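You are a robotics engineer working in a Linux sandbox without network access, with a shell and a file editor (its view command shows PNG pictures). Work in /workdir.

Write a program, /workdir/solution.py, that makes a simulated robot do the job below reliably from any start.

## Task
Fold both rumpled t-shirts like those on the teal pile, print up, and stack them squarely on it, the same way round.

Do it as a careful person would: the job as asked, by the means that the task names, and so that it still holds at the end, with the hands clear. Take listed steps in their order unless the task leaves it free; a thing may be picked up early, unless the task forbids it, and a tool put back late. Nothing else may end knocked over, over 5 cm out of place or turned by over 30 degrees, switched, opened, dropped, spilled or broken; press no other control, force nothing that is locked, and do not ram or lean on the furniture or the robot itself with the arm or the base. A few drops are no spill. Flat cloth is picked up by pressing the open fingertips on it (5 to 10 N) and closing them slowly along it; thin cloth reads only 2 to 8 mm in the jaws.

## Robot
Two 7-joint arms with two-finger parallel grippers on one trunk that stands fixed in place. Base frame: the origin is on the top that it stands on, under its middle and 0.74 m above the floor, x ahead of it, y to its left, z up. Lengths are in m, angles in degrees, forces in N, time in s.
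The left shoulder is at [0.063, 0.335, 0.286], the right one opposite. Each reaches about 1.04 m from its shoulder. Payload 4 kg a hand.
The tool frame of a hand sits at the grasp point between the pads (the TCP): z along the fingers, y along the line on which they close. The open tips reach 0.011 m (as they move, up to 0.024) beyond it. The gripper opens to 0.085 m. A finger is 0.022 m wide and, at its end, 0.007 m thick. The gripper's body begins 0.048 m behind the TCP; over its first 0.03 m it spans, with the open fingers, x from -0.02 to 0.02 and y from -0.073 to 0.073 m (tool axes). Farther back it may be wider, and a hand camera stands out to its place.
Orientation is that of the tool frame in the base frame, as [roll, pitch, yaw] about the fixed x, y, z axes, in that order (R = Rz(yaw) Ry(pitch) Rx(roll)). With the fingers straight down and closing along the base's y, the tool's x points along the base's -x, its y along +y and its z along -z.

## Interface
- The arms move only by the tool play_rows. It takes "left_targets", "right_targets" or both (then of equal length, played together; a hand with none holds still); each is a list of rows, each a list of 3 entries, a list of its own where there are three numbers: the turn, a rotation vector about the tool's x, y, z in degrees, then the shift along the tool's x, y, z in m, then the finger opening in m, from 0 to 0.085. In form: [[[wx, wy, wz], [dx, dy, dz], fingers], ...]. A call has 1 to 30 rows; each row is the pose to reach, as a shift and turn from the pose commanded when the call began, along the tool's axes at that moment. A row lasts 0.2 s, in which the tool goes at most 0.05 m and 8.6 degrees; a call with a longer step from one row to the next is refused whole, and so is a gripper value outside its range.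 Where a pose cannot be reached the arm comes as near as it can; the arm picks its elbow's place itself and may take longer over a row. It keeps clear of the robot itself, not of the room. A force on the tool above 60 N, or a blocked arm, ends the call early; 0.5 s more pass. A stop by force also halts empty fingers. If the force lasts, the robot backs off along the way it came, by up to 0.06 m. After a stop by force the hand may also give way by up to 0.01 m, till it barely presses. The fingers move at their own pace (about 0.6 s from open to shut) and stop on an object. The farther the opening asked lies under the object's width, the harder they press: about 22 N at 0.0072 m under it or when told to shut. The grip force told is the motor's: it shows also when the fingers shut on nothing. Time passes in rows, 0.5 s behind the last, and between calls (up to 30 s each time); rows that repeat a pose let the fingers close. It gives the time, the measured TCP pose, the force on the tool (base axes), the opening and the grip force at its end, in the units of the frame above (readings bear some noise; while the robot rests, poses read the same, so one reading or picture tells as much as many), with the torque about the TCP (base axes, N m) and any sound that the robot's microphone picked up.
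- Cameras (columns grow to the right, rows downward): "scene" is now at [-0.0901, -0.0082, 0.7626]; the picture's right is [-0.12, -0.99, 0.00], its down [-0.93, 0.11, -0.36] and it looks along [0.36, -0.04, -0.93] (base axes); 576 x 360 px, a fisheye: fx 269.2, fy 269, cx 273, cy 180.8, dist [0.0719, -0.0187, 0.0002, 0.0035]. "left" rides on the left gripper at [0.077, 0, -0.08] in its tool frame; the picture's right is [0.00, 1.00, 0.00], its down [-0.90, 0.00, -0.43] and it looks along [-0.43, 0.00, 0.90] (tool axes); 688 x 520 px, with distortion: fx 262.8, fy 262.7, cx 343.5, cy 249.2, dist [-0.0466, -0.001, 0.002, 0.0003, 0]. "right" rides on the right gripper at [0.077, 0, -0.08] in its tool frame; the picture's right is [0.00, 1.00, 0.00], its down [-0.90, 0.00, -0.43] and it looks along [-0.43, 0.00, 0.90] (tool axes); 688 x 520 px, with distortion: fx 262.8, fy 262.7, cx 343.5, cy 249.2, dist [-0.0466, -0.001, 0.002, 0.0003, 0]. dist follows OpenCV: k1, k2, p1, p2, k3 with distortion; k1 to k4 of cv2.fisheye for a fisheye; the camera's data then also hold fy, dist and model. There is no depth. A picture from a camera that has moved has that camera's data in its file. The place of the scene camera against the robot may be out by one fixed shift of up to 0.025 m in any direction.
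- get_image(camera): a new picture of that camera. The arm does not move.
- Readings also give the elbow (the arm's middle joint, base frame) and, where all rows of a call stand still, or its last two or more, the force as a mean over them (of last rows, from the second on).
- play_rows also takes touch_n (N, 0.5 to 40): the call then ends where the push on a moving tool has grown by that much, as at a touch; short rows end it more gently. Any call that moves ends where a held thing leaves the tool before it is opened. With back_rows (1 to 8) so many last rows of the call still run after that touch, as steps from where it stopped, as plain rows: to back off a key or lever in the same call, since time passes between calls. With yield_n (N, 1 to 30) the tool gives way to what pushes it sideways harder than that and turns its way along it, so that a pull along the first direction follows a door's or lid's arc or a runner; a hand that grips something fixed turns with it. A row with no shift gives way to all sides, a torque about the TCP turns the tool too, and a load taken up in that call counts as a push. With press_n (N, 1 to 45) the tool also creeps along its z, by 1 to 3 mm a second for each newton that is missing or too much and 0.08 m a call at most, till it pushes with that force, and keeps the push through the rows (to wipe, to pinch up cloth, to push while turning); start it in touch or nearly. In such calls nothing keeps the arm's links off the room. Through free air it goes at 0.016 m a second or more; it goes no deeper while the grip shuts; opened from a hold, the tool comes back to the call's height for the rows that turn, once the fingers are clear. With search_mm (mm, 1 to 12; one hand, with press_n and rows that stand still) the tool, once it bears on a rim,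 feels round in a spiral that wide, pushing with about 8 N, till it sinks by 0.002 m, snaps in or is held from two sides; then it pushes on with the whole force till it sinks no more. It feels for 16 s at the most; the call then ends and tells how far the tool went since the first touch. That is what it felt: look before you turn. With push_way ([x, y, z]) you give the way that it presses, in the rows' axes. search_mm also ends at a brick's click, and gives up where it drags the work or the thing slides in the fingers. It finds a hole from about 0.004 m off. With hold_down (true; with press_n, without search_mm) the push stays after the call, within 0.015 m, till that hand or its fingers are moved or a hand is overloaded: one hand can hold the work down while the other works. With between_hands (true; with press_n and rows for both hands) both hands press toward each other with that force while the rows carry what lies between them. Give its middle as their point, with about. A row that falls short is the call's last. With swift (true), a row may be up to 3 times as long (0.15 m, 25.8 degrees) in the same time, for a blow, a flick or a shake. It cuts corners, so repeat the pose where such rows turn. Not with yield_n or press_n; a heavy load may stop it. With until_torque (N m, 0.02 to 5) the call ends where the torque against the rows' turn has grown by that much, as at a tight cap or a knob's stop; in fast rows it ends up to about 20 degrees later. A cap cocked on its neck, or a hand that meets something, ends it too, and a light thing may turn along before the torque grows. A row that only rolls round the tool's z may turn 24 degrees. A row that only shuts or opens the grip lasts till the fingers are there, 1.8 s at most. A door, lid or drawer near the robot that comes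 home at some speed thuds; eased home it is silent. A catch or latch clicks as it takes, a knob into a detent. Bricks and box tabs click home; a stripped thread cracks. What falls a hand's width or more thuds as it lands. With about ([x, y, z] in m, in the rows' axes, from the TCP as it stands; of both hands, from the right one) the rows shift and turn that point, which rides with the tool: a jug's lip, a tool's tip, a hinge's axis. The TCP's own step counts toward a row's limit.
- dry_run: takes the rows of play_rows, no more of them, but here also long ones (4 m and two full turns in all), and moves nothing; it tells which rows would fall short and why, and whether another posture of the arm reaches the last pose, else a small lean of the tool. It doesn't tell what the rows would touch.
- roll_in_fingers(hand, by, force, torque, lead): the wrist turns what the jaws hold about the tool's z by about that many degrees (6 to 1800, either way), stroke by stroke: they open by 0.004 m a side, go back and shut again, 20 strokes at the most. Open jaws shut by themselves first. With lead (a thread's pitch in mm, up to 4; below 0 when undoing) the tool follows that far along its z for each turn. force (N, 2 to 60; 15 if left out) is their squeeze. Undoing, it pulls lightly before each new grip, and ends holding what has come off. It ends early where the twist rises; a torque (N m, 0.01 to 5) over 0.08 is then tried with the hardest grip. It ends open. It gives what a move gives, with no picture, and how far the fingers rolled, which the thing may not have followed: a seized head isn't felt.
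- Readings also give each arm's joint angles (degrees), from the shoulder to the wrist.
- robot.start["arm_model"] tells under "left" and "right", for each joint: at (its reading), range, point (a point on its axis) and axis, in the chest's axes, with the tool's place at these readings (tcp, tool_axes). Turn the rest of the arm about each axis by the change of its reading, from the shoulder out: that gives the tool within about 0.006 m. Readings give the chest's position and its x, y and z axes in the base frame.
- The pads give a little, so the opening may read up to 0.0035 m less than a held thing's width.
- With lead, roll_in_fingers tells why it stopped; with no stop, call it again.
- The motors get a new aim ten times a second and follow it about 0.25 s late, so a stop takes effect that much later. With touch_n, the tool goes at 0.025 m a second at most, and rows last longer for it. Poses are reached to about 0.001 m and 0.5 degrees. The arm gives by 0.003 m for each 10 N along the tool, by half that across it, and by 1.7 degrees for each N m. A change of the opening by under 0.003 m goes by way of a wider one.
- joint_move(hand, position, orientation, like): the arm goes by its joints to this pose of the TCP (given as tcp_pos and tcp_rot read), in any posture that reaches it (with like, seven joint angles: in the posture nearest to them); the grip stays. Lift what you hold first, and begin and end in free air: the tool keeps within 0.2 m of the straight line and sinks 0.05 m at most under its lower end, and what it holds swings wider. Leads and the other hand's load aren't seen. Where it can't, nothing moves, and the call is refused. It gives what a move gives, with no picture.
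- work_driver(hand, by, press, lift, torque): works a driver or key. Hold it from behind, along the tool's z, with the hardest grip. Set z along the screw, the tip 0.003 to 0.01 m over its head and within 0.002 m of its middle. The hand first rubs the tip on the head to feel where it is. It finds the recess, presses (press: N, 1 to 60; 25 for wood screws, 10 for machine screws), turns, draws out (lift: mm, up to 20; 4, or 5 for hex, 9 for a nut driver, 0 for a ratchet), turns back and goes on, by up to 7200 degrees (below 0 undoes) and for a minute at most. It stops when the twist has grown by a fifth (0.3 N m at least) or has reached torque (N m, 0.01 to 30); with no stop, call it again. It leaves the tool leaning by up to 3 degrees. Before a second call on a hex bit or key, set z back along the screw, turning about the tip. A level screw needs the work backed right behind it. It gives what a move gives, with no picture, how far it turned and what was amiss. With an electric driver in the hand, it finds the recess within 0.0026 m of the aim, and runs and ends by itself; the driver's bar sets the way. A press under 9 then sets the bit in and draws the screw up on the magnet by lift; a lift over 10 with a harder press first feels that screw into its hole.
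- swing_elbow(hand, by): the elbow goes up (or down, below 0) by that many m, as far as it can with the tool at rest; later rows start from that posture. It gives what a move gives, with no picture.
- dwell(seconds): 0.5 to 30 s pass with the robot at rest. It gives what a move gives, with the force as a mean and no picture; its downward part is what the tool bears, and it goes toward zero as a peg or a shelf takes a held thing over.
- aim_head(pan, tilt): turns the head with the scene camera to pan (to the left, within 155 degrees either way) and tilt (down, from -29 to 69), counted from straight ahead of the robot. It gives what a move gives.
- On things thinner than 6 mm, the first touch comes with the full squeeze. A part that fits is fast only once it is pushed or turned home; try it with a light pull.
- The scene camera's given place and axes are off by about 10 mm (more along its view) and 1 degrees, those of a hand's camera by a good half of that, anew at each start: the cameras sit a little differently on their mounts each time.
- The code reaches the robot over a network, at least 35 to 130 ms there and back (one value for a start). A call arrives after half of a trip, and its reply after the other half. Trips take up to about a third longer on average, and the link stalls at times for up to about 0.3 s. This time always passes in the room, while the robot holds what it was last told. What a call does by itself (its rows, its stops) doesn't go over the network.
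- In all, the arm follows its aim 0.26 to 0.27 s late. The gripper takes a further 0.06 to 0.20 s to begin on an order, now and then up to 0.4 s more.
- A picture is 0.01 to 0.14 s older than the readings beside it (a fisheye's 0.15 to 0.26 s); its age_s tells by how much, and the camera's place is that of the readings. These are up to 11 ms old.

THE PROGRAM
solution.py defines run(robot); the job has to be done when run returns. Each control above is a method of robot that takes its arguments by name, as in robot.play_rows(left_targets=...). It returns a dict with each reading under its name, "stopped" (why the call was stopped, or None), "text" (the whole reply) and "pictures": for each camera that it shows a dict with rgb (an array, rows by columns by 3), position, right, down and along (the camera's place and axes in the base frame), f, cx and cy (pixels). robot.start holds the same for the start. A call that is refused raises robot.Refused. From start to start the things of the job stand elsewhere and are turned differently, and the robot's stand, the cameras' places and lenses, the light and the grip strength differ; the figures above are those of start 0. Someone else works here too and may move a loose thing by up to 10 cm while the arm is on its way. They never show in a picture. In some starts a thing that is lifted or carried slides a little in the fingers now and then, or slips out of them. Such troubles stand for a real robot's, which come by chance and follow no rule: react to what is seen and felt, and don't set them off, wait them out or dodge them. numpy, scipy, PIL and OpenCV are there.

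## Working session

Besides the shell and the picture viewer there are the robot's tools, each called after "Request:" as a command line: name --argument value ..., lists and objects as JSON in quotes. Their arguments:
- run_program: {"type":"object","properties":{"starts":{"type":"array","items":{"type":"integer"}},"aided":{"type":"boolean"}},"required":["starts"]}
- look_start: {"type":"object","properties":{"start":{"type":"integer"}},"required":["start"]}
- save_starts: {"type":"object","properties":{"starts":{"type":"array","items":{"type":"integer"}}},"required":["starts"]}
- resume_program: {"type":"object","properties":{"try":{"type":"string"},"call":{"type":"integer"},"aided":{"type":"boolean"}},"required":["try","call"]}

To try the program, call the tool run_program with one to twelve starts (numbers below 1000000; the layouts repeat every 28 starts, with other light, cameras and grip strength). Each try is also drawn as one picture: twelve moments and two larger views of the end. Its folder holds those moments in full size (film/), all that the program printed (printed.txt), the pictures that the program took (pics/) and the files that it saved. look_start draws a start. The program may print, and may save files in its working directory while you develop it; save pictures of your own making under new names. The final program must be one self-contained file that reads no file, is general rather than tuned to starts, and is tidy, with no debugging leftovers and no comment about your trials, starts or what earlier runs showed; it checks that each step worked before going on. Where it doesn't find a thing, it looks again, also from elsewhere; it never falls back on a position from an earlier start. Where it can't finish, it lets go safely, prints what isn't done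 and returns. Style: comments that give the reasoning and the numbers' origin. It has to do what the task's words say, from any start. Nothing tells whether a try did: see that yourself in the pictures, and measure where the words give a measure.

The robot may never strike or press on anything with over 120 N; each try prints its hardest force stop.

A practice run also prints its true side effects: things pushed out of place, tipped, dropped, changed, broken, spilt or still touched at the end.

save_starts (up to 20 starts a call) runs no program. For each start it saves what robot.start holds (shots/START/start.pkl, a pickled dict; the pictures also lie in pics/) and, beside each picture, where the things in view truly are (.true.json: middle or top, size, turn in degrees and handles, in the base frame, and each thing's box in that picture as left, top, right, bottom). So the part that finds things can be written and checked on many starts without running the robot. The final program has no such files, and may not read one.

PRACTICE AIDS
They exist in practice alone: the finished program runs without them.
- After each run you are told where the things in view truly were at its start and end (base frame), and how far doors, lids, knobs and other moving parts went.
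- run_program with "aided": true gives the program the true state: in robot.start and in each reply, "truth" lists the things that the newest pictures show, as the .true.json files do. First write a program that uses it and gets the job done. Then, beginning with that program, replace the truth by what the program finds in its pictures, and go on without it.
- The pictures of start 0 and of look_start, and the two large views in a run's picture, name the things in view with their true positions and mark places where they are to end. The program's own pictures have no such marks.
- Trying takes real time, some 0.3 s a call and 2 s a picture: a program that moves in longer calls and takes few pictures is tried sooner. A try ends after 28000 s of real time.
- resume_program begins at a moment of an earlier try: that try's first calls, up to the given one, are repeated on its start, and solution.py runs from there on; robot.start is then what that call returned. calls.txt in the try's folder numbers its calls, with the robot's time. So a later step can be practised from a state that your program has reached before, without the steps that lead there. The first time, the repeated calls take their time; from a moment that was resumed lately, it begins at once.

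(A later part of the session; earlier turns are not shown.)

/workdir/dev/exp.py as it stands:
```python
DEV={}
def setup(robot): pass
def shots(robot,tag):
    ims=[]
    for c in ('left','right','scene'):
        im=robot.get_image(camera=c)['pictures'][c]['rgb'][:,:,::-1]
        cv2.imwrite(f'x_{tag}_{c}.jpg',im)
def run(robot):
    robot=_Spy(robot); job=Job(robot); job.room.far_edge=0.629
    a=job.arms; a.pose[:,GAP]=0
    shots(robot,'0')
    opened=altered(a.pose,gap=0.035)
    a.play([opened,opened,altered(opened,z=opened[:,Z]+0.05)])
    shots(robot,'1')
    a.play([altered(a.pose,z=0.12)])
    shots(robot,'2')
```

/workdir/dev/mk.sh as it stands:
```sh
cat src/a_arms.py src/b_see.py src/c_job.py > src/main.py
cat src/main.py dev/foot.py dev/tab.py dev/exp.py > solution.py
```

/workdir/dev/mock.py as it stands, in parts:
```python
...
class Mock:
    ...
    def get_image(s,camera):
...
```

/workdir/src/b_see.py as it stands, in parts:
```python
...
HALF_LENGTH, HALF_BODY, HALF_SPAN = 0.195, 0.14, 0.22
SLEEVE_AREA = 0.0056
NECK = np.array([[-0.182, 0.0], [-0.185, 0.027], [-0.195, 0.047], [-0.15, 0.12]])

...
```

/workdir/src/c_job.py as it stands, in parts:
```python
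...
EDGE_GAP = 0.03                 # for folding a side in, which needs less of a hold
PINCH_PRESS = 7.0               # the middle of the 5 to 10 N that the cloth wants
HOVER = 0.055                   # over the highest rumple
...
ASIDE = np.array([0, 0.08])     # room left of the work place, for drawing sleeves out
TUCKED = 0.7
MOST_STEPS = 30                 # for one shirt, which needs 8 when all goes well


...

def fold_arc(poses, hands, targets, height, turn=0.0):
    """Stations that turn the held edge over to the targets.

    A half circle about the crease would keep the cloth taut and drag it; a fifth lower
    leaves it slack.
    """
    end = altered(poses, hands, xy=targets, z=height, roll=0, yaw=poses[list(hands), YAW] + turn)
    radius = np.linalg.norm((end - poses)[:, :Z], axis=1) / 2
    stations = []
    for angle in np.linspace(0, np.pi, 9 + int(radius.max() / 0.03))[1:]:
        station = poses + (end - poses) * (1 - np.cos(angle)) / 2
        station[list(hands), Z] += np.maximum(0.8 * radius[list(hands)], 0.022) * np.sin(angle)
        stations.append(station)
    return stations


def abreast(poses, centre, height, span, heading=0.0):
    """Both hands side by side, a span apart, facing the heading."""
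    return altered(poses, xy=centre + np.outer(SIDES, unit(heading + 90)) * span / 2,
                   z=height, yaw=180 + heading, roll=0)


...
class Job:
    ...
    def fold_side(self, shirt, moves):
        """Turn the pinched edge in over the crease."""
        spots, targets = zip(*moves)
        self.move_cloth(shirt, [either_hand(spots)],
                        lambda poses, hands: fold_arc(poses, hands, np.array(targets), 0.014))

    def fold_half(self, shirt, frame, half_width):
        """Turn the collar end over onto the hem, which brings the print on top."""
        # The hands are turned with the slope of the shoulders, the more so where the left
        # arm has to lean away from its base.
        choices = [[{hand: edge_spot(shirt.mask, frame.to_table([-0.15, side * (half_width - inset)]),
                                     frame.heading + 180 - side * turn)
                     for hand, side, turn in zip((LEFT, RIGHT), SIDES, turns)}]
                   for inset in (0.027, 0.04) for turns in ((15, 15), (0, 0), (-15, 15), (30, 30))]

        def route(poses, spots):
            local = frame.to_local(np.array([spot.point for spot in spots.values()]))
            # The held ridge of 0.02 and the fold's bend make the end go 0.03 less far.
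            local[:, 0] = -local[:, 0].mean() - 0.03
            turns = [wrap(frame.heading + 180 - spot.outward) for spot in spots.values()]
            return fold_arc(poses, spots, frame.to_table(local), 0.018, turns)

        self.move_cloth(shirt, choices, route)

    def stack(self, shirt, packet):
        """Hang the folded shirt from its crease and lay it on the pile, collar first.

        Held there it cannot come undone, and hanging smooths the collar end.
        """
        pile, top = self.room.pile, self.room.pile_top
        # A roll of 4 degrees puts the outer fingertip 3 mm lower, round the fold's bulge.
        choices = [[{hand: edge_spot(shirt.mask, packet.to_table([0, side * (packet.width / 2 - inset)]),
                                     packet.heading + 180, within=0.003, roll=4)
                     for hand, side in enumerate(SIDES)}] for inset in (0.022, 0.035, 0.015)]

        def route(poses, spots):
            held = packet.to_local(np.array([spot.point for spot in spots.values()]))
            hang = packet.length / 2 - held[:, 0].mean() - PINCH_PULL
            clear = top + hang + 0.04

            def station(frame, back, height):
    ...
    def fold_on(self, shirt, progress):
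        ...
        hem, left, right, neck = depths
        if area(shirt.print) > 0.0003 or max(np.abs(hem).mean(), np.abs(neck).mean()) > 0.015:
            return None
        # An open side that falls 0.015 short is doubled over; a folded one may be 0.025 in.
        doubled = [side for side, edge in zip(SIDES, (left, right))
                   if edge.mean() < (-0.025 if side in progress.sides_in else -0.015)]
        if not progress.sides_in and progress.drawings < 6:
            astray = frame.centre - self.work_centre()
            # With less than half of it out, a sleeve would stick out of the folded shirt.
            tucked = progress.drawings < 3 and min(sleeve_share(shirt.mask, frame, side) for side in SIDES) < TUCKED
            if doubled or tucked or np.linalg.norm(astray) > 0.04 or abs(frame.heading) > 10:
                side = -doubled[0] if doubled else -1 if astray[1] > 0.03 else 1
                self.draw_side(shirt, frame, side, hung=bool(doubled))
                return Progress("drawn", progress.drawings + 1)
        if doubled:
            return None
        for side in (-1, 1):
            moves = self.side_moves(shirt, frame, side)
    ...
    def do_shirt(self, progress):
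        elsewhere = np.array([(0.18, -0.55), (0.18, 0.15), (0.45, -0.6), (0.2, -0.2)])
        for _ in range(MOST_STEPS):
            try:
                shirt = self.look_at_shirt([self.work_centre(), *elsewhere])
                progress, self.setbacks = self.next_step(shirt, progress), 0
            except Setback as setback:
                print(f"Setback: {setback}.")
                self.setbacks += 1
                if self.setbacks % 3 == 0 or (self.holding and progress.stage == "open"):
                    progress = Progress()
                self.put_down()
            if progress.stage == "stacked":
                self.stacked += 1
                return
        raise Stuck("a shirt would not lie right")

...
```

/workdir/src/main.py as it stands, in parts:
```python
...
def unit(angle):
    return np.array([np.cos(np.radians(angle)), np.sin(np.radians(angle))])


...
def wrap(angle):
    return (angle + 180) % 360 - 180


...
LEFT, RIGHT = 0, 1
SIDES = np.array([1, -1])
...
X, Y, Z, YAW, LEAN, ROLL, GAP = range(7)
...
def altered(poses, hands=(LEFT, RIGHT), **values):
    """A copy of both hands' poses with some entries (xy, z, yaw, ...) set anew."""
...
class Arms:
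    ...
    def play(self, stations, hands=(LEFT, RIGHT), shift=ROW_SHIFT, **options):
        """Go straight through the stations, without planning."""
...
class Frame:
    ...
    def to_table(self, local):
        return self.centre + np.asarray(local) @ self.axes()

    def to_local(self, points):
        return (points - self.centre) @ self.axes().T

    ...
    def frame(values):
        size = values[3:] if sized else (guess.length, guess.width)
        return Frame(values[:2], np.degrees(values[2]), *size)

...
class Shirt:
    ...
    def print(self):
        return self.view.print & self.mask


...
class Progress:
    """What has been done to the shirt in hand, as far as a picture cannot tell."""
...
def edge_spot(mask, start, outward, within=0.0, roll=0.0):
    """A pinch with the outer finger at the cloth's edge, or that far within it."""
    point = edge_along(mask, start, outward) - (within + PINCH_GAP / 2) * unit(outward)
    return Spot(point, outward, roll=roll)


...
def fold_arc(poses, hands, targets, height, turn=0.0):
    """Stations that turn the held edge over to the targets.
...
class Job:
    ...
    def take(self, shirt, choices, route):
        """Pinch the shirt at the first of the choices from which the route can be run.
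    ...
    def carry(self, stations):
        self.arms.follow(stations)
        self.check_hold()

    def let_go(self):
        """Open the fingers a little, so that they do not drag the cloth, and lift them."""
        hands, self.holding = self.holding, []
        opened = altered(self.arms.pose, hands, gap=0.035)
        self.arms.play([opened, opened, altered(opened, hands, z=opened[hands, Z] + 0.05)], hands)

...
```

View /tmp/a.png

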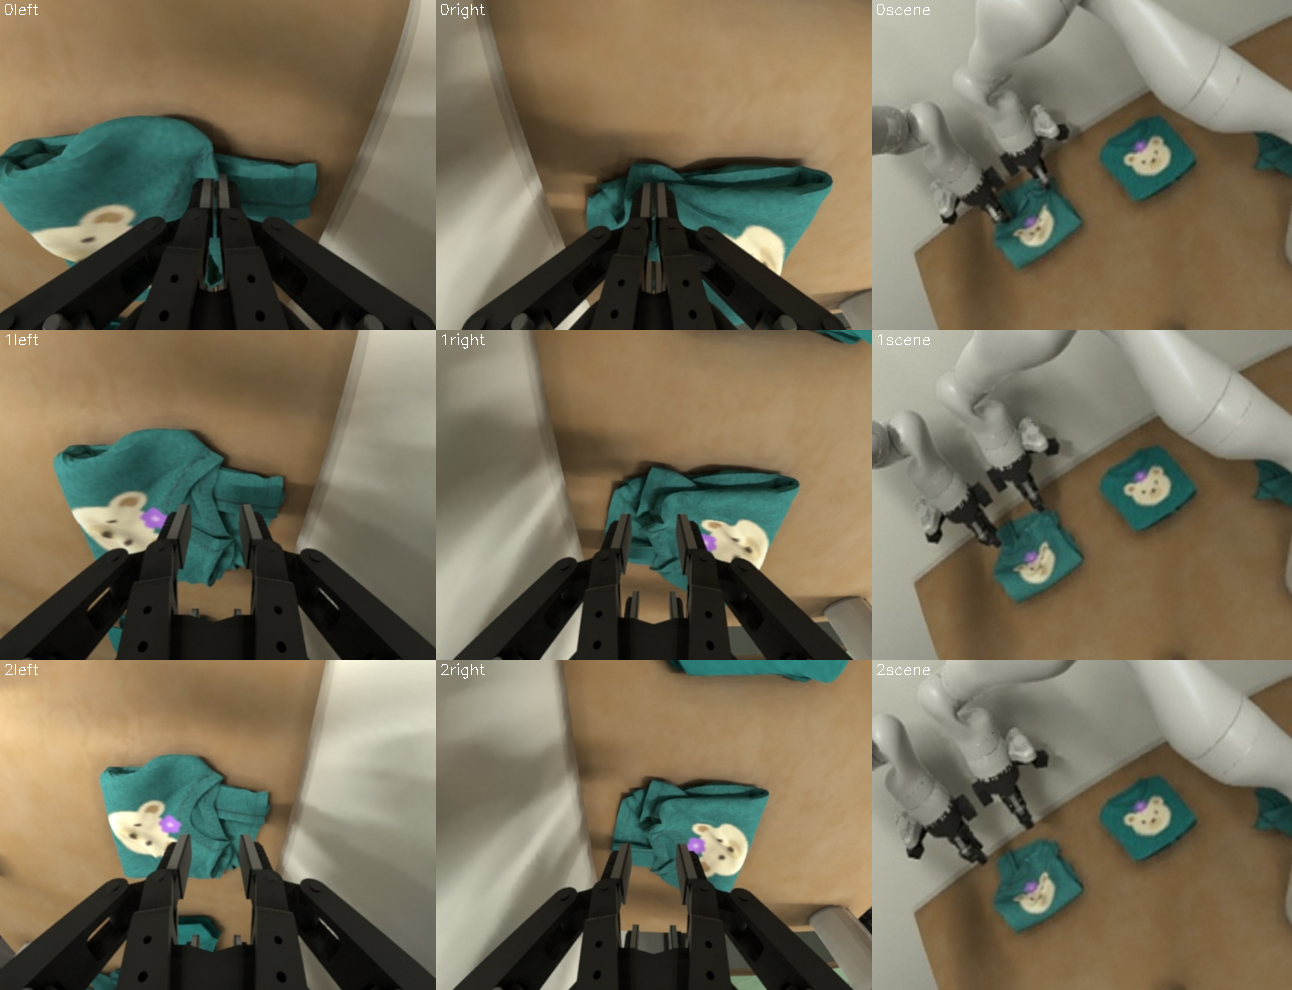

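```bash
cd /workdir; cat > dev/hf.py <<'EOF'
# half-fold experiment; V = variant dict, RUN/K = state
def setup(robot): pass
def shots(robot,tag):
    for c in ('left','right'):
        cv2.imwrite(f'x_{tag}_{c}.jpg',robot.get_image(camera=c)['pictures'][c]['rgb'][:,:,::-1])
_J2=Job
class Job(_J2):
    def fold_half(self, shirt, frame, half_width):
        choices = [[{hand: edge_spot(shirt.mask, frame.to_table([-0.15, side * (half_width - inset)]),
                                     frame.heading + 180 - side * turn, within=V.get('within',0), roll=V.get('roll',0))
                     for hand, side, turn in zip((LEFT, RIGHT), SIDES, turns)}]
                   for inset in (0.027, 0.04) for turns in ((15, 15), (0, 0), (-15, 15), (30, 30))]
        def route(poses, spots):
            local = frame.to_local(np.array([spot.point for spot in spots.values()]))
            local[:, 0] = -local[:, 0].mean() - V.get('short',0.03)
            local[:, 1] += SIDES*V.get('wide',0)
            turns = [wrap(frame.heading + 180 - spot.outward) for spot in spots.values()]
            end = altered(poses, xy=frame.to_table(local), z=0.018, roll=0, yaw=poses[:, YAW] + turns)
            if 'path' not in V: return fold_arc(poses, spots, frame.to_table(local), 0.018, turns)
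            L=np.linalg.norm((end-poses)[:,:Z],axis=1).mean(); st=[]
            for part,h in V['path']:
                s=poses+(end-poses)*part; s[:,Z]=0.018+h*L; st.append(s)
            return st
        spots = self.take(shirt, choices, route)
        self.carry(route(self.arms.pose, spots))
        if V.get('shots',1): shots(self.robot,'0')
        if V.get('sweep'):
            o=altered(self.arms.pose,gap=0.035); s=altered(o,xy=o[:,:Z]+V['sweep']*unit(frame.heading),z=o[:,Z]+0.004)
            self.arms.play([o,o,s,altered(s,z=s[:,Z]+0.05)]); self.holding=[]
        else: self.let_go()
EOF
cat > dev/mkhf.py <<'EOF'
import sys,re,os
run,name,V=sys.argv[1:4]
l=next(l for l in open(f'runs/{run}/log.txt') if l.startswith('STEP') and name in l)
call=re.search(r'call=(\d+)',l)[1]; st=l.split('STATE=')[1].strip()
open('dev/exp.py','w').write(f"DEV=dict(state={st},stage=\"Progress('flat',0,frozenset((1,-1)))\",steps=1)\nV={V}\n"+open('dev/hf.py').read())
os.system('sh dev/mk.sh'); print(run,call)
EOF
python3 dev/mkhf.py 017_start10 v08 "dict(path=[(0.12,0.14),(0.36,0.33),(0.52,0.33),(1,0)],short=0.025)"
```

```text
017_start10 70
```

Request:
resume_program --try "017_start10" --call 70

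```text
start 10: the program ran to its end; ended at 168 s after 12 calls; force stops 0; side effects: none; picture: runs/019_start10/film.png
truly, at the start (base frame, m): teal t-shirt middle [0.181, 0.19, 0.009]; teal t-shirt middle [0.216, -0.547, 0.009]; folded teal t-shirt middle [0.443, -0.196, 0.03], turned -89.0 degrees; folded teal t-shirt middle [0.45, -0.202, 0.01], turned -91.0 degrees
truly, at the end (base frame, m): teal t-shirt middle [0.499, 0.092, 0.014]; teal t-shirt middle [0.216, -0.547, 0.009]; folded teal t-shirt middle [0.443, -0.196, 0.03], turned -89.0 degrees; folded teal t-shirt middle [0.45, -0.202, 0.01], turned -91.0 degrees
```

```bash
cd /workdir; cat > dev/hs.py <<'EOF'
# half-fold experiment sheet: one row per run
import sys,glob,cv2,numpy as np,re,os
rows=[]
for d in sys.argv[1:]:
    r=[]
    vs=sorted(glob.glob(d+'/v*.png'))
    for f in vs:
        im=cv2.imread(f); cx,cy,h=((0.47,0.09,0.16) if 'fold' in f else (0.443,-0.19,0.16) if 'pile' in f else (0.40,0.09,0.23))
        px=int((-0.9+0.002*709-cy)/0.002); py=int((-0.12+0.002*419-cx)/0.002); q=int(h/0.002)
        c=cv2.resize(im[max(py-q,0):py+q,px-q:px+q],(240,240),interpolation=cv2.INTER_CUBIC); cv2.putText(c,d[5:]+' '+os.path.basename(f)[:-4],(3,14),0,0.4,(255,255,255),1); r.append(c)
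    for f in sorted(glob.glob(d+'/x_*')): r.append(cv2.resize(cv2.imread(f),(318,240)))
    r=np.hstack(r); rows.append(r)
    for l in open(d+'/log.txt'):
        if l.startswith(('PINCH','STEP','PRINT')): print(d[5:8],l.split('STATE')[0].strip()[:150])
        elif l.startswith(' #') and 'press_n' not in l and re.search(r'w=\d\.',l): print('    held',re.findall(r'F\[[^\]]*\] w=[\d.]+',l))
w=max(r.shape[1] for r in rows)
cv2.imwrite('/tmp/a.png',np.vstack([np.pad(r,((0,0),(0,w-r.shape[1]),(0,0))) for r in rows]))
EOF
python3 dev/hs.py runs/019_start10
```

```text
019 STEP flatss v01_flatss.png call=2 t=148.9 area=0.062 print=0.0000
019 PINCH flatss [[0.255, 0.153, 253.241, 0.0, 0.0], [0.241, 0.03, 103.241, -5.0, 0.0]] w [3.3, 6.8]
    held ['F[-0.7 -1.0 2.1] w=3.3', 'F[-0.8 1.1 3.0] w=6.5']
019 STEP foldedss v02_foldedss.png call=12 t=167.6 area=0.033 print=0.0063
```

View /tmp/a.png

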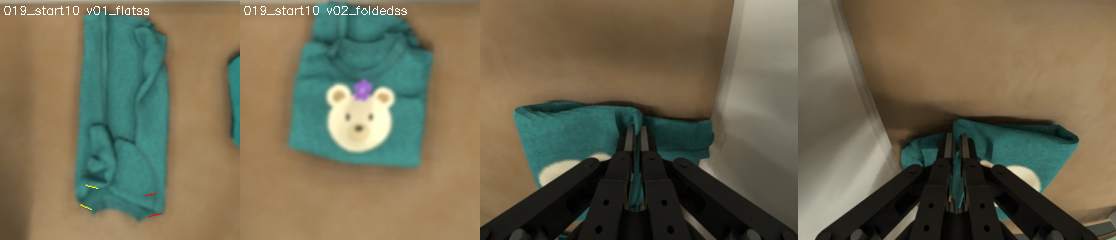

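```bash
cd /workdir; python3 dev/mkhf.py 017_start10 v08 "dict()"
```

```text
017_start10 70
```

Request:
resume_program --try "017_start10" --call 70

```text
start 10: the program ran to its end; ended at 167 s after 12 calls; force stops 0; side effects: none; picture: runs/020_start10/film.png
truly, at the start (base frame, m): teal t-shirt middle [0.181, 0.19, 0.009]; teal t-shirt middle [0.216, -0.547, 0.009]; folded teal t-shirt middle [0.443, -0.196, 0.03], turned -89.0 degrees; folded teal t-shirt middle [0.45, -0.202, 0.01], turned -91.0 degrees
truly, at the end (base frame, m): teal t-shirt middle [0.489, 0.09, 0.015]; teal t-shirt middle [0.216, -0.547, 0.009]; folded teal t-shirt middle [0.443, -0.196, 0.03], turned -89.0 degrees; folded teal t-shirt middle [0.45, -0.202, 0.01], turned -91.0 degrees
```

```bash
cd /workdir; python3 dev/mkhf.py 017_start10 v08 "dict(path=[(0.04,0.16),(0.15,0.33),(0.33,0.45),(0.55,0.47),(0.8,0.24),(1,0)],short=0.025)"
```

```text
017_start10 70
```

Request:
resume_program --try "017_start10" --call 70

```text
start 10: the program ran to its end; ended at 168 s after 12 calls; force stops 0; side effects: none; picture: runs/021_start10/film.png
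truly, at the start (base frame, m): teal t-shirt middle [0.181, 0.19, 0.009]; teal t-shirt middle [0.216, -0.547, 0.009]; folded teal t-shirt middle [0.443, -0.196, 0.03], turned -89.0 degrees; folded teal t-shirt middle [0.45, -0.202, 0.01], turned -91.0 degrees
truly, at the end (base frame, m): teal t-shirt middle [0.479, 0.091, 0.014]; teal t-shirt middle [0.216, -0.547, 0.009]; folded teal t-shirt middle [0.443, -0.196, 0.03], turned -89.0 degrees; folded teal t-shirt middle [0.45, -0.202, 0.01], turned -91.0 degrees
```

```bash
cd /workdir; python3 dev/hs.py runs/019_start10 runs/020_start10 runs/021_start10
```

```text
019 STEP flatss v01_flatss.png call=2 t=148.9 area=0.062 print=0.0000
019 PINCH flatss [[0.255, 0.153, 253.241, 0.0, 0.0], [0.241, 0.03, 103.241, -5.0, 0.0]] w [3.3, 6.8]
    held ['F[-0.7 -1.0 2.1] w=3.3', 'F[-0.8 1.1 3.0] w=6.5']
019 STEP foldedss v02_foldedss.png call=12 t=167.6 area=0.033 print=0.0063
020 STEP flatss v01_flatss.png call=2 t=148.8 area=0.062 print=0.0000
020 PINCH flatss [[0.256, 0.153, 253.193, 0.0, 0.0], [0.241, 0.03, 103.193, -5.0, 0.0]] w [3.8, 7.1]
    held ['F[0.0 -0.9 2.5] w=3.8', 'F[-0.7 -0.5 2.6] w=6.3']
020 STEP foldedss v02_foldedss.png call=12 t=166.5 area=0.031 print=0.0064
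021 STEP flatss v01_flatss.png call=2 t=148.8 area=0.062 print=0.0000
021 PINCH flatss [[0.256, 0.153, 253.193, 0.0, 0.0], [0.241, 0.03, 103.193, -5.0, 0.0]] w [3.5, 8.4]
    held ['F[-0.8 -0.7 2.1] w=3.5', 'F[0.4 0.9 2.4] w=3.5']
021 STEP foldedss v02_foldedss.png call=12 t=167.6 area=0.032 print=0.0070
```

View /tmp/a.png

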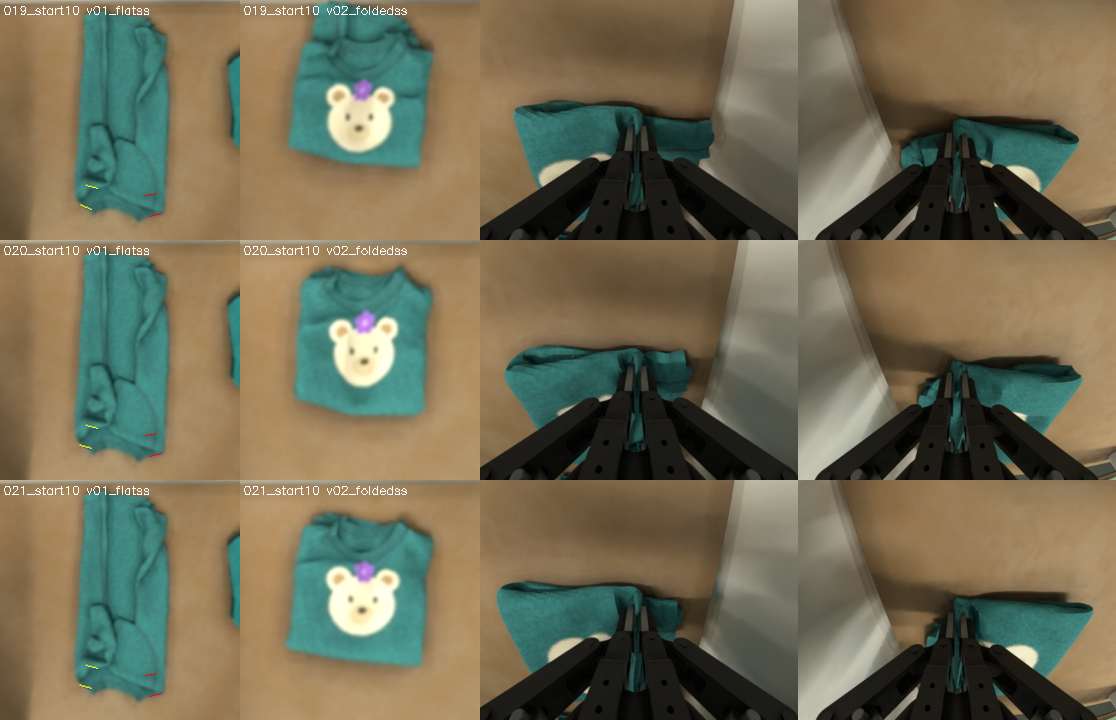

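```bash
cd /workdir; sed -i "s/local\[:, 0\] = -local\[:, 0\].mean() - V.get('short',0.03)/local[:, 0] = -(local[:, 0] if V.get('each') else local[:, 0].mean()) - V.get('short',0.03)/" dev/hf.py; python3 dev/mkhf.py 017_start10 v08 "dict(path=[(0.04,0.16),(0.15,0.33),(0.33,0.45),(0.55,0.46),(1,0)],short=0.025,each=1)"
```

```text
017_start10 70
```

Request:
resume_program --try "017_start10" --call 70

```text
start 10: the program ran to its end; ended at 167 s after 12 calls; force stops 0; side effects: none; picture: runs/022_start10/film.png
truly, at the start (base frame, m): teal t-shirt middle [0.181, 0.19, 0.009]; teal t-shirt middle [0.216, -0.547, 0.009]; folded teal t-shirt middle [0.443, -0.196, 0.03], turned -89.0 degrees; folded teal t-shirt middle [0.45, -0.202, 0.01], turned -91.0 degrees
truly, at the end (base frame, m): teal t-shirt middle [0.483, 0.092, 0.014]; teal t-shirt middle [0.216, -0.547, 0.009]; folded teal t-shirt middle [0.443, -0.196, 0.03], turned -89.0 degrees; folded teal t-shirt middle [0.45, -0.202, 0.01], turned -91.0 degrees
```

```bash
cd /workdir; python3 dev/mkhf.py 017_start10 v08 "dict(path=[(0.04,0.16),(0.15,0.33),(0.33,0.45),(0.55,0.46),(1,0)],short=0.025,each=1,roll=4)"
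```

```text
017_start10 70
```

Request:
resume_program --try "017_start10" --call 70

```text
start 10: the program ran to its end; ended at 166 s after 12 calls; force stops 0; side effects: none; picture: runs/023_start10/film.png
truly, at the start (base frame, m): teal t-shirt middle [0.181, 0.19, 0.009]; teal t-shirt middle [0.216, -0.547, 0.009]; folded teal t-shirt middle [0.443, -0.196, 0.03], turned -89.0 degrees; folded teal t-shirt middle [0.45, -0.202, 0.01], turned -91.0 degrees
truly, at the end (base frame, m): teal t-shirt middle [0.48, 0.081, 0.014]; teal t-shirt middle [0.216, -0.547, 0.009]; folded teal t-shirt middle [0.443, -0.196, 0.03], turned -89.0 degrees; folded teal t-shirt middle [0.45, -0.202, 0.01], turned -91.0 degrees
```

```bash
cd /workdir; python3 dev/hs.py runs/021_start10 runs/022_start10 runs/023_start10
```

```text
021 STEP flatss v01_flatss.png call=2 t=148.8 area=0.062 print=0.0000
021 PINCH flatss [[0.256, 0.153, 253.193, 0.0, 0.0], [0.241, 0.03, 103.193, -5.0, 0.0]] w [3.5, 8.4]
    held ['F[-0.8 -0.7 2.1] w=3.5', 'F[0.4 0.9 2.4] w=3.5']
021 STEP foldedss v02_foldedss.png call=12 t=167.6 area=0.032 print=0.0070
022 STEP flatss v01_flatss.png call=2 t=148.8 area=0.062 print=0.0000
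022 PINCH flatss [[0.256, 0.153, 253.193, 0.0, 0.0], [0.241, 0.03, 103.193, -5.0, 0.0]] w [4.2, 6.3]
    held ['F[-1.7 -0.4 1.3] w=4.2', 'F[-0.3 0.5 1.6] w=3.6']
022 STEP foldedss v02_foldedss.png call=12 t=167.3 area=0.032 print=0.0067
023 STEP flatss v01_flatss.png call=2 t=148.8 area=0.062 print=0.0000
023 PINCH flatss [[0.256, 0.153, 253.158, 5.0, 4.0], [0.241, 0.03, 103.158, -5.0, -4.0]] w [5.4, 3.7]
    held ['F[-1.6 -0.4 0.5] w=4.8', 'F[-0.9 0.5 1.3] w=3.7']
023 STEP foldedss v02_foldedss.png call=12 t=166.3 area=0.033 print=0.0065
```

View /tmp/a.png

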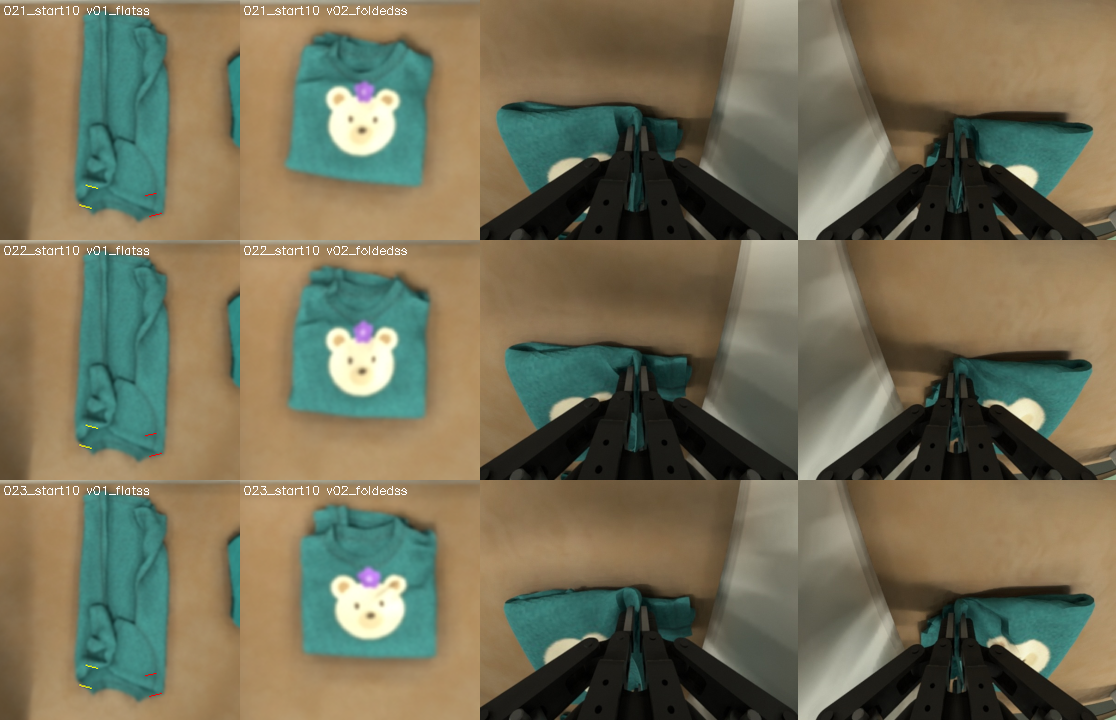

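```bash
cd /workdir; python3 - <<'EOF'
import re
p='src/c_job.py'; s=open(p).read()
def sub(a,b,n=1):
    global s
    assert s.count(a)>=1,a
    s=s.replace(a,b)
sub('''TUCKED = 0.7
MOST_STEPS = 30                 # for one shirt, which needs 8 when all goes well
''','''TUCKED = 0.7                    # with less of it out, a sleeve cannot be folded in fully
MOST_STEPS = 30                 # for one shirt, which needs 6 to 8 when all goes well

# Paths for turning an edge over: (how far along, how high), as shares of the distance.
# A half circle about the crease would keep the cloth taut and drag it; a fifth lower
# leaves it slack.
ARCH = [((1 - np.cos(angle)) / 2, 0.4 * np.sin(angle)) for angle in np.linspace(0, np.pi, 11)[1:]]
# A long flap would buckle with the arch's slack. Hanging cloth has its crease halfway
# along plus half the height, so from the top that sum stays the same: a slope of 45.
RAMP = [(0.04, 0.16), (0.15, 0.33), (0.33, 0.45), (0.55, 0.47), (1, 0)]
''')
a=s.index('def fold_arc'); b=s.index('def abreast')
s=s[:a]+'''def fold_route(poses, hands, targets, height, shape, turn=0.0):
    """Stations that turn the held edge over to the targets."""
    hands = list(hands)
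    end = altered(poses, hands, xy=targets, z=height, roll=0, yaw=poses[hands, YAW] + turn)
    # Even the narrowest flap has to clear the held ridge of 0.02.
    distance = np.maximum(np.linalg.norm((end - poses)[hands, :Z], axis=1), 0.055)
    stations = [poses + (end - poses) * along for along, _ in shape]
    return [altered(station, hands, z=station[hands, Z] + high * distance)
            for station, (_, high) in zip(stations, shape)]


'''+s[b:]
sub('lambda poses, hands: fold_arc(poses, hands, np.array(targets), 0.014))','lambda poses, hands: fold_route(poses, hands, np.array(targets), 0.014, ARCH))')
sub('''                                     frame.heading + 180 - side * turn)
''','''                                     frame.heading + 180 - side * turn, roll=THICK_ROLL)
''')
sub('''            # The held ridge of 0.02 and the fold's bend make the end go 0.03 less far.
            local[:, 0] = -local[:, 0].mean() - 0.03
            turns = [wrap(frame.heading + 180 - spot.outward) for spot in spots.values()]
            return fold_arc(poses, spots, frame.to_table(local), 0.018, turns)
''','''            # Each hand goes to its mirror image, less what the held ridge takes up.
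            targets = frame.to_table(local * [-1, 1] - [0.018, 0])
            # The gripper's linkage stands out 0.066 toward the wall.
            targets[:, X] -= max(targets[:, X].max() + 0.066 - self.room.far_edge, 0)
            turns = [wrap(frame.heading + 180 - spot.outward) for spot in spots.values()]
            return fold_route(poses, spots, targets, 0.018, RAMP, turns)
''')
sub('''        # A roll of 4 degrees puts the outer fingertip 3 mm lower, round the fold's bulge.
''','')
sub('within=0.003, roll=4)','within=0.003, roll=THICK_ROLL)')
sub('''PINCH_PRESS = 7.0 ''','''THICK_ROLL = 4.0                # puts the outer fingertip 3 mm lower, beside many layers
PINCH_PRESS = 7.0 ''')
sub('''            # With less than half of it out, a sleeve would stick out of the folded shirt.
''','')
sub('''        elsewhere = np.array(''','''        # Looks from here take in the rest of the table that the arms reach.
        elsewhere = np.array(''')
open(p,'w').write(s)
p='src/b_see.py'; s=open(p).read()
sub('''SLEEVE_AREA = 0.0056
''','''SLEEVE_AREA = 0.0056            # of its part beside the body, about 0.07 by 0.08
''')
open(p,'w').write(s)
EOF
printf "DEV={}\ndef setup(robot): pass\n" > dev/exp.py; sh dev/mk.sh; sed -n 1,98p dev/mock.py | head -110
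```

```text
import os,sys,pickle,cv2,numpy as np,json,time
sys.path[:0]=['dev','src']
import main as M, tab
from scipy.spatial.transform import Rotation as R
from scipy import ndimage as ndi
BROWN=np.array([150,108,68.])
def sprite(pic,at,z=0.005,cut=None):
    v=M.View(pic,np.zeros(6),z); bl=M.blobs(v.cloth,0.015); m=min(bl,key=lambda b:np.linalg.norm(M.middle(b)-at))
    rgb=v.rgb*(BROWN/np.median(v.rgb[v.table],0)); return np.dstack([rgb,m*255.]).astype('f4')
def P(r,i): return pickle.load(open(f'runs/{r}/pics.pkl','rb'))[i][1]
def load():
    S={}
    S['A']=sprite(P('013_start1',0),[.23,.15]); S['B']=sprite(P('013_start1',1),[.21,-.56])
    S['open']=sprite(P('008_start8',0),[.3,.11]); S['flat']=sprite(P('008_start8',2),[.35,.11])
    S['one side']=sprite(P('009_start8',0),[.35,.11]); S['strip']=sprite(P('010_start8',0),[.35,.11])
    S['pile']=sprite(pickle.load(open('shots/0/start.pkl','rb'))['pictures']['left'],[.44,-.2],0.035)
    S['strip'][...,3]*=abs(M.MAP[...,1]-.109)<.087
    base=S['flat'].copy(); col=np.median(base[base[...,3]>0],0); loc=M.MAP-[.356,.109]
    def sleeve(im,side):
        poly=np.array([[-.15,.12],[-.085,.23],[-.02,.195],[-.04,.13]])*[1,side]+[.356,.109]
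        m=np.zeros(im.shape[:2],'u1'); cv2.fillPoly(m,[((poly-M.MAP_ORIGIN)/M.CELL)[:,::-1].round().astype('i4')],1); im[m>0]=col; return im
    S['flat'][...,3]*=abs(loc[...,1])<.17; S['half']=sleeve(S['flat'].copy(),-1); S['full']=sleeve(S['half'].copy(),1)
    return S
class Mock:
    class Refused(Exception): pass
    def __init__(s,i,S):
        s.i=i; s.S=S; s.start=pickle.load(open(f'shots/{i}/start.pkl','rb')); s.t=0; s.rows=0
        th=json.load(open(f'shots/{i}/pics/000_scene.true.json'))['things']
        s.pile=np.array(max((t for t in th if 'folded' in t['name']),key=lambda t:t['centre'][2])['centre'][:2]); s.off=s.pile-[.443,-.196]
        s.p={h:np.array(s.start[h+'_tcp_pos']) for h in M.HANDS}; s.R={h:R.from_euler('xyz',s.start[h+'_tcp_rot'],degrees=True) for h in M.HANDS}; s.g={h:.085 for h in M.HANDS}
        s.things={}
        for k,n in enumerate('AB'):
            a1,x1,y1=tab.TAB[1][1][k]; a,x,y=tab.TAB[i][1][k]; s.things[n]=(n,np.array([x1,y1]),a-a1,np.array([x,y]),0.005)
        s.things['pile']=('pile',M.middle(S['pile'][...,3]>0),0,s.pile,0.038)
        rng=np.random.default_rng(i); s.err={h:rng.normal(size=6)*([.003]*3+[.006]*3) for h in M.HANDS}
        c=s.start['pictures']['left']; K=np.array([[c['f'],0,c['cx']],[0,c['fy'],c['cy']],[0,0,1.]]); s.c=c
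        uv=np.moveaxis(np.indices((520,688))[::-1],0,-1).astype('f4').reshape(-1,1,2)
        s.rays=np.dstack([cv2.undistortPoints(uv,K,np.array(c['dist'])).reshape(520,688,2),np.ones((520,688))]).astype('f4')
    def reply(s,st=None):
        r={'stopped':st,'text':'','t':round(s.t,1)}
        for h in M.HANDS:
            r.update({h+'_tcp_pos':s.p[h].tolist(),h+'_tcp_rot':s.R[h].as_euler('xyz',degrees=True).tolist(),h+'_wrist_force':[0,0,0],h+'_gripper_width':max(s.g[h],.0035),h+'_finger_force':0,h+'_joint angles':[0]*7,h+'_elbow':[0,0,0]})
        return r
    def play_rows(s,**k):
        st=None
        for h in M.HANDS:
            rows=k.get(h+'_targets')
            if not rows: continue
            assert 1<=len(rows)<=30
            if 'touch_n' in k: rows=rows[:4]; st='touch'
            p0,R0=s.p[h],s.R[h]
            for w,d,g in rows:
                p,Q=p0+R0.apply(d),R0*R.from_rotvec(w,degrees=True)
                assert np.linalg.norm(p-s.p[h])<=0.05,np.linalg.norm(p-s.p[h]); assert np.degrees((Q*s.R[h].inv()).magnitude())<=8.6; assert 0<=g<=.085
                s.p[h],s.R[h],s.g[h]=p,Q,g
            n=len(rows)
        s.t+=0.2*n+0.6
        return s.reply(st)
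    def joint_move(s,**k): return s.reply()
    def get_image(s,camera):
        A=s.R[camera].as_matrix(); C=A@np.array([[0,1,0],[-.9023,0,-.431],[-.431,0,.9023]]).T
        pic=dict(s.c,position=s.p[camera]+A@[.077,0,-.08],right=C[:,0],down=C[:,1],along=C[:,2])
        pos,ax=M.camera_pose(pic,s.err[camera]); d=s.rays@ax.T.astype('f4'); d[...,2]=np.minimum(d[...,2],-1e-3)
        hit=lambda z:(pos[:2]+d[...,:2]*((z-pos[2])/d[...,2:])).astype('f4')
        G=hit(0)-s.off; im=np.where(((G[...,0]<.63)&(G[...,0]>-.08)&(G[...,1]<.41)&(G[...,1]>-.82))[...,None],BROWN,[150,150,145.])
        for n,c0,a,c,z in sorted(s.things.values(),key=lambda t:t[4]):
            L=((hit(z)-c)@np.array([M.unit(a),M.unit(a+90)]).T+c0-M.MAP_ORIGIN)/M.CELL
            w=cv2.remap(s.S[n],L[...,1].astype('f4'),L[...,0].astype('f4'),cv2.INTER_LINEAR); al=w[...,3:]/255; im=im*(1-al)+w[...,:3]*al
        pic['rgb']=im.clip(0,255).astype('u1'); s.t+=.1
        return dict(s.reply(),pictures={camera:pic})
def trial(i,S,verbose=False):
    r=Mock(i,S); out=[]; st={'k':'A'}
    J=type('J',(M.Job,),{})
    def next_step(s,shirt,pr):
        t0=time.process_time(); t1=r.t; st['side']=0
        new=M.Job.next_step(s,shirt,pr); k=st['k']; w=s.work_centre(); name=new.stage
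        if name=='stacked': del r.things[k]; st['k']='B'; r.things['pile']=r.things['pile'][:4]+(s.room.pile_top-.005,)
        elif name=='folded': r.things[k]=('pile',r.things['pile'][1],0,w+[.1,0],0.01)
        elif new.sides_in: name='side'; r.things[k]=('strip' if r.things[k][0]=='one side' else 'one side',np.array([.356,.109]),0,w,.005)
        elif name=='drawn': name=f"air{st['side']}"; r.things[k]=('full' if st['side']<0 else 'half',np.array([.356,.109]),0,w+[0,.08*(st['side']>0)],.005)
        elif name=='rumpled': pass
        else: r.things[k]=(name,np.array([.356,.109]),0,w+([-.02,0] if name=='open' else 0),.005)
        out.append(f'{name}:{r.t-t1:.0f}s/{time.process_time()-t0:.1f}'); return new
    def draw_side(s,sh,f,side,hung): st['side']=side; M.Job.draw_side(s,sh,f,side,hung or bool(os.environ.get('HUNG')))
    J.draw_side=draw_side
    def pinch(s,down,hands):
        if verbose: print('   ',np.round(down[hands][:,[0,1,3,4,5]],3).tolist())
        M.Job.pinch(s,down,hands)
    J.next_step=next_step; J.pinch=pinch
    j=J(r)
    try:
        j.survey(); out.append(f'survey {r.t:.0f}s e={np.round(1000*(j.room.pile.centre-r.pile),1)} top={j.room.pile_top:.3f} edge={j.room.far_edge:.3f} {j.top.length:.3f}x{j.top.width:.3f} h={j.top.heading:.1f}')
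        j.do_shirt(M.Progress()); j.check_top(); j.do_shirt(M.Progress()); j.check_top()
    except (M.Stuck,M.Setback) as e: out.append('FAIL '+str(e))
    print(i,f't={r.t:.0f}',*out,flush=True)
if __name__=='__main__':
    S=load()
    for i in eval(sys.argv[1]): trial(i,S,len(sys.argv)>2)
```

```bash
cd /workdir; (timeout 550 python3 dev/mock.py "[0,5,9,21]" > /tmp/m1.txt 2>&1 &) ; timeout 550 python3 dev/mock.py "[23,25,27,7]" > /tmp/m2.txt 2>&1; sleep 15; cat /tmp/m1.txt /tmp/m2.txt
```

```text
0 t=285 survey 22s e=[-0.2  0.1] top=0.039 edge=0.628 0.186x0.173 h=2.0 open:17s/0.9 flat:17s/0.9 air1:10s/1.0 air-1:9s/1.1 side:11s/1.2 side:11s/1.2 folded:12s/1.4 stacked:14s/2.0 open:23s/1.7 flat:17s/0.9 air1:10s/1.0 air-1:9s/0.9 side:11s/1.1 side:11s/1.0 folded:11s/1.3 stacked:14s/1.7
5 t=286 survey 21s e=[-1.   0.8] top=0.040 edge=0.628 0.188x0.174 h=1.2 open:17s/1.1 flat:17s/0.9 air1:10s/1.2 air-1:9s/0.9 side:11s/1.1 side:11s/1.1 folded:12s/1.4 stacked:14s/1.9 open:23s/2.4 flat:17s/0.8 air1:10s/1.1 air-1:9s/0.9 side:11s/1.0 side:11s/1.1 folded:12s/1.3 stacked:14s/1.7
9 t=291 survey 21s e=[-0.4 -1.7] top=0.033 edge=0.578 0.190x0.176 h=1.9 open:17s/1.1 flat:17s/1.1 air1:10s/1.1 air-1:9s/1.0 side:11s/1.2 side:11s/1.1 folded:12s/1.4 stacked:14s/2.1 open:23s/1.5 flat:17s/1.0 air1:10s/1.0 air-1:9s/0.9 side:11s/1.1 side:11s/1.1 folded:12s/1.3 stacked:14s/1.8
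21 t=286 survey 21s e=[-0.7 -0.4] top=0.037 edge=0.626 0.187x0.174 h=2.1 open:17s/1.0 flat:17s/0.8 air1:10s/0.9 air-1:9s/0.9 side:11s/1.0 side:11s/1.2 folded:12s/1.5 stacked:14s/2.1 open:23s/2.3 flat:17s/0.8 air1:10s/0.9 air-1:9s/1.0 side:11s/0.9 side:11s/1.1 folded:11s/1.3 stacked:14s/1.9
23 t=285 survey 20s e=[-1.2 -0.5] top=0.039 edge=0.630 0.188x0.174 h=1.7 open:17s/1.1 flat:17s/0.9 air1:10s/1.0 air-1:9s/1.0 side:11s/1.1 side:11s/1.2 folded:12s/1.4 stacked:14s/1.9 open:22s/1.7 flat:17s/0.7 air1:10s/1.0 air-1:9s/0.9 side:11s/1.1 side:11s/1.0 folded:11s/1.3 stacked:14s/1.7
25 t=287 survey 21s e=[-1.3  0.4] top=0.040 edge=0.630 0.188x0.176 h=2.1 open:17s/1.1 flat:17s/0.8 air1:10s/1.1 air-1:9s/0.8 side:11s/1.1 side:11s/1.2 folded:12s/1.4 stacked:14s/1.9 open:24s/2.2 flat:17s/0.9 air1:10s/1.0 air-1:9s/1.0 side:11s/1.1 side:11s/1.1 folded:11s/1.2 stacked:14s/1.8
27 t=283 survey 20s e=[-0.7 -0.4] top=0.038 edge=0.628 0.187x0.174 h=1.5 open:17s/1.1 flat:17s/0.9 air1:10s/1.0 air-1:9s/0.9 side:11s/1.2 side:11s/1.2 folded:12s/1.2 stacked:14s/2.1 open:22s/2.4 flat:17s/0.9 air1:10s/1.0 air-1:9s/1.0 side:11s/1.1 side:11s/1.1 folded:11s/1.3 stacked:14s/1.7
7 t=285 survey 22s e=[-0.3 -0. ] top=0.038 edge=0.628 0.186x0.173 h=2.1 open:16s/1.2 flat:17s/0.9 air1:10s/1.3 air-1:9s/1.0 side:11s/1.1 side:11s/1.2 folded:12s/1.5 stacked:14s/1.9 open:22s/2.7 flat:17s/0.8 air1:10s/1.2 air-1:9s/1.0 side:11s/1.1 side:11s/1.1 folded:12s/1.3 stacked:14s/1.8
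```

```bash
cd /workdir; printf "DEV={'steps':32}\ndef setup(robot): pass\n" > dev/exp.py; sh dev/mk.sh
```

```text
(no output)
```

Request:
run_program --starts '[21,23,25,27,33,37]'

```text
start 21: the program ran to its end; ended at 409 s after 181 calls; force stops 0; side effects: none; picture: runs/024_start21/film.png
truly, at the start (base frame, m): teal t-shirt middle [0.243, 0.21, 0.009]; teal t-shirt middle [0.161, -0.544, 0.009]; folded teal t-shirt middle [0.443, -0.196, 0.03], turned -89.0 degrees; folded teal t-shirt middle [0.45, -0.202, 0.01], turned -91.0 degrees
truly, at the end (base frame, m): teal t-shirt middle [0.441, -0.205, 0.051]; teal t-shirt middle [0.441, -0.199, 0.075]; folded teal t-shirt middle [0.443, -0.196, 0.03], turned -89.0 degrees; folded teal t-shirt middle [0.45, -0.202, 0.01], turned -91.0 degrees

start 23: the program ran to its end; ended at 398 s after 178 calls; force stops 0; side effects: none; picture: runs/024_start23/film.png
truly, at the start (base frame, m): teal t-shirt middle [0.213, 0.174, 0.009]; teal t-shirt middle [0.219, -0.564, 0.009]; folded teal t-shirt middle [0.443, -0.196, 0.03], turned -89.0 degrees; folded teal t-shirt middle [0.45, -0.202, 0.01], turned -91.0 degrees
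truly, at the end (base frame, m): teal t-shirt middle [0.443, -0.196, 0.053]; teal t-shirt middle [0.438, -0.197, 0.076]; folded teal t-shirt middle [0.443, -0.196, 0.03], turned -89.0 degrees; folded teal t-shirt middle [0.45, -0.202, 0.01], turned -91.0 degrees

start 25: the program ran to its end; ended at 473 s after 216 calls; force stops 0; side effects: none; picture: runs/024_start25/film.png
truly, at the start (base frame, m): teal t-shirt middle [0.252, 0.209, 0.009]; teal t-shirt middle [0.179, -0.592, 0.009]; folded teal t-shirt middle [0.443, -0.196, 0.03], turned -89.0 degrees; folded teal t-shirt middle [0.45, -0.202, 0.01], turned -91.0 degrees
truly, at the end (base frame, m): teal t-shirt middle [0.454, -0.189, 0.05]; teal t-shirt middle [0.454, -0.2, 0.074]; folded teal t-shirt middle [0.443, -0.196, 0.03], turned -89.0 degrees; folded teal t-shirt middle [0.45, -0.202, 0.01], turned -91.0 degrees
Setback: an arm fell short of its goal.
Not done: shirt 1 is not folded to the pile's size.

start 27: the program ran to its end; ended at 390 s after 176 calls; force stops 0; side effects: none; picture: runs/024_start27/film.png
truly, at the start (base frame, m): teal t-shirt middle [0.204, 0.193, 0.009]; teal t-shirt middle [0.224, -0.562, 0.009]; folded teal t-shirt middle [0.443, -0.196, 0.03], turned -89.0 degrees; folded teal t-shirt middle [0.45, -0.202, 0.01], turned -91.0 degrees
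truly, at the end (base frame, m): teal t-shirt middle [0.441, -0.197, 0.052]; teal t-shirt middle [0.44, -0.2, 0.074]; folded teal t-shirt middle [0.443, -0.196, 0.03], turned -89.0 degrees; folded teal t-shirt middle [0.45, -0.202, 0.01], turned -91.0 degrees

start 33: the program ran to its end; ended at 718 s after 314 calls; force stops 0; side effects: none; picture: runs/024_start33/film.png
truly, at the start (base frame, m): teal t-shirt middle [0.172, 0.197, 0.009]; teal t-shirt middle [0.147, -0.52, 0.009]; folded teal t-shirt middle [0.443, -0.146, 0.03], turned -89.0 degrees; folded teal t-shirt middle [0.45, -0.152, 0.01], turned -91.0 degrees
truly, at the end (base frame, m): teal t-shirt middle [0.435, -0.145, 0.054]; teal t-shirt middle [0.323, 0.148, 0.004]; folded teal t-shirt middle [0.443, -0.146, 0.03], turned -89.0 degrees; folded teal t-shirt middle [0.45, -0.152, 0.01], turned -91.0 degrees
Setback: stopped in row 2 (left hand): the held thing left the tool; the commanded pose is now the measured one.

start 37: the program ran to its end; ended at 426 s after 197 calls; force stops 0; side effects: none; picture: runs/024_start37/film.png
truly, at the start (base frame, m): teal t-shirt middle [0.143, 0.201, 0.009]; teal t-shirt middle [0.124, -0.584, 0.009]; folded teal t-shirt middle [0.393, -0.196, 0.03], turned -89.0 degrees; folded teal t-shirt middle [0.4, -0.202, 0.01], turned -91.0 degrees
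truly, at the end (base frame, m): teal t-shirt middle [0.387, -0.195, 0.052]; teal t-shirt middle [0.389, -0.2, 0.074]; folded teal t-shirt middle [0.393, -0.196, 0.03], turned -89.0 degrees; folded teal t-shirt middle [0.4, -0.202, 0.01], turned -91.0 degrees
```

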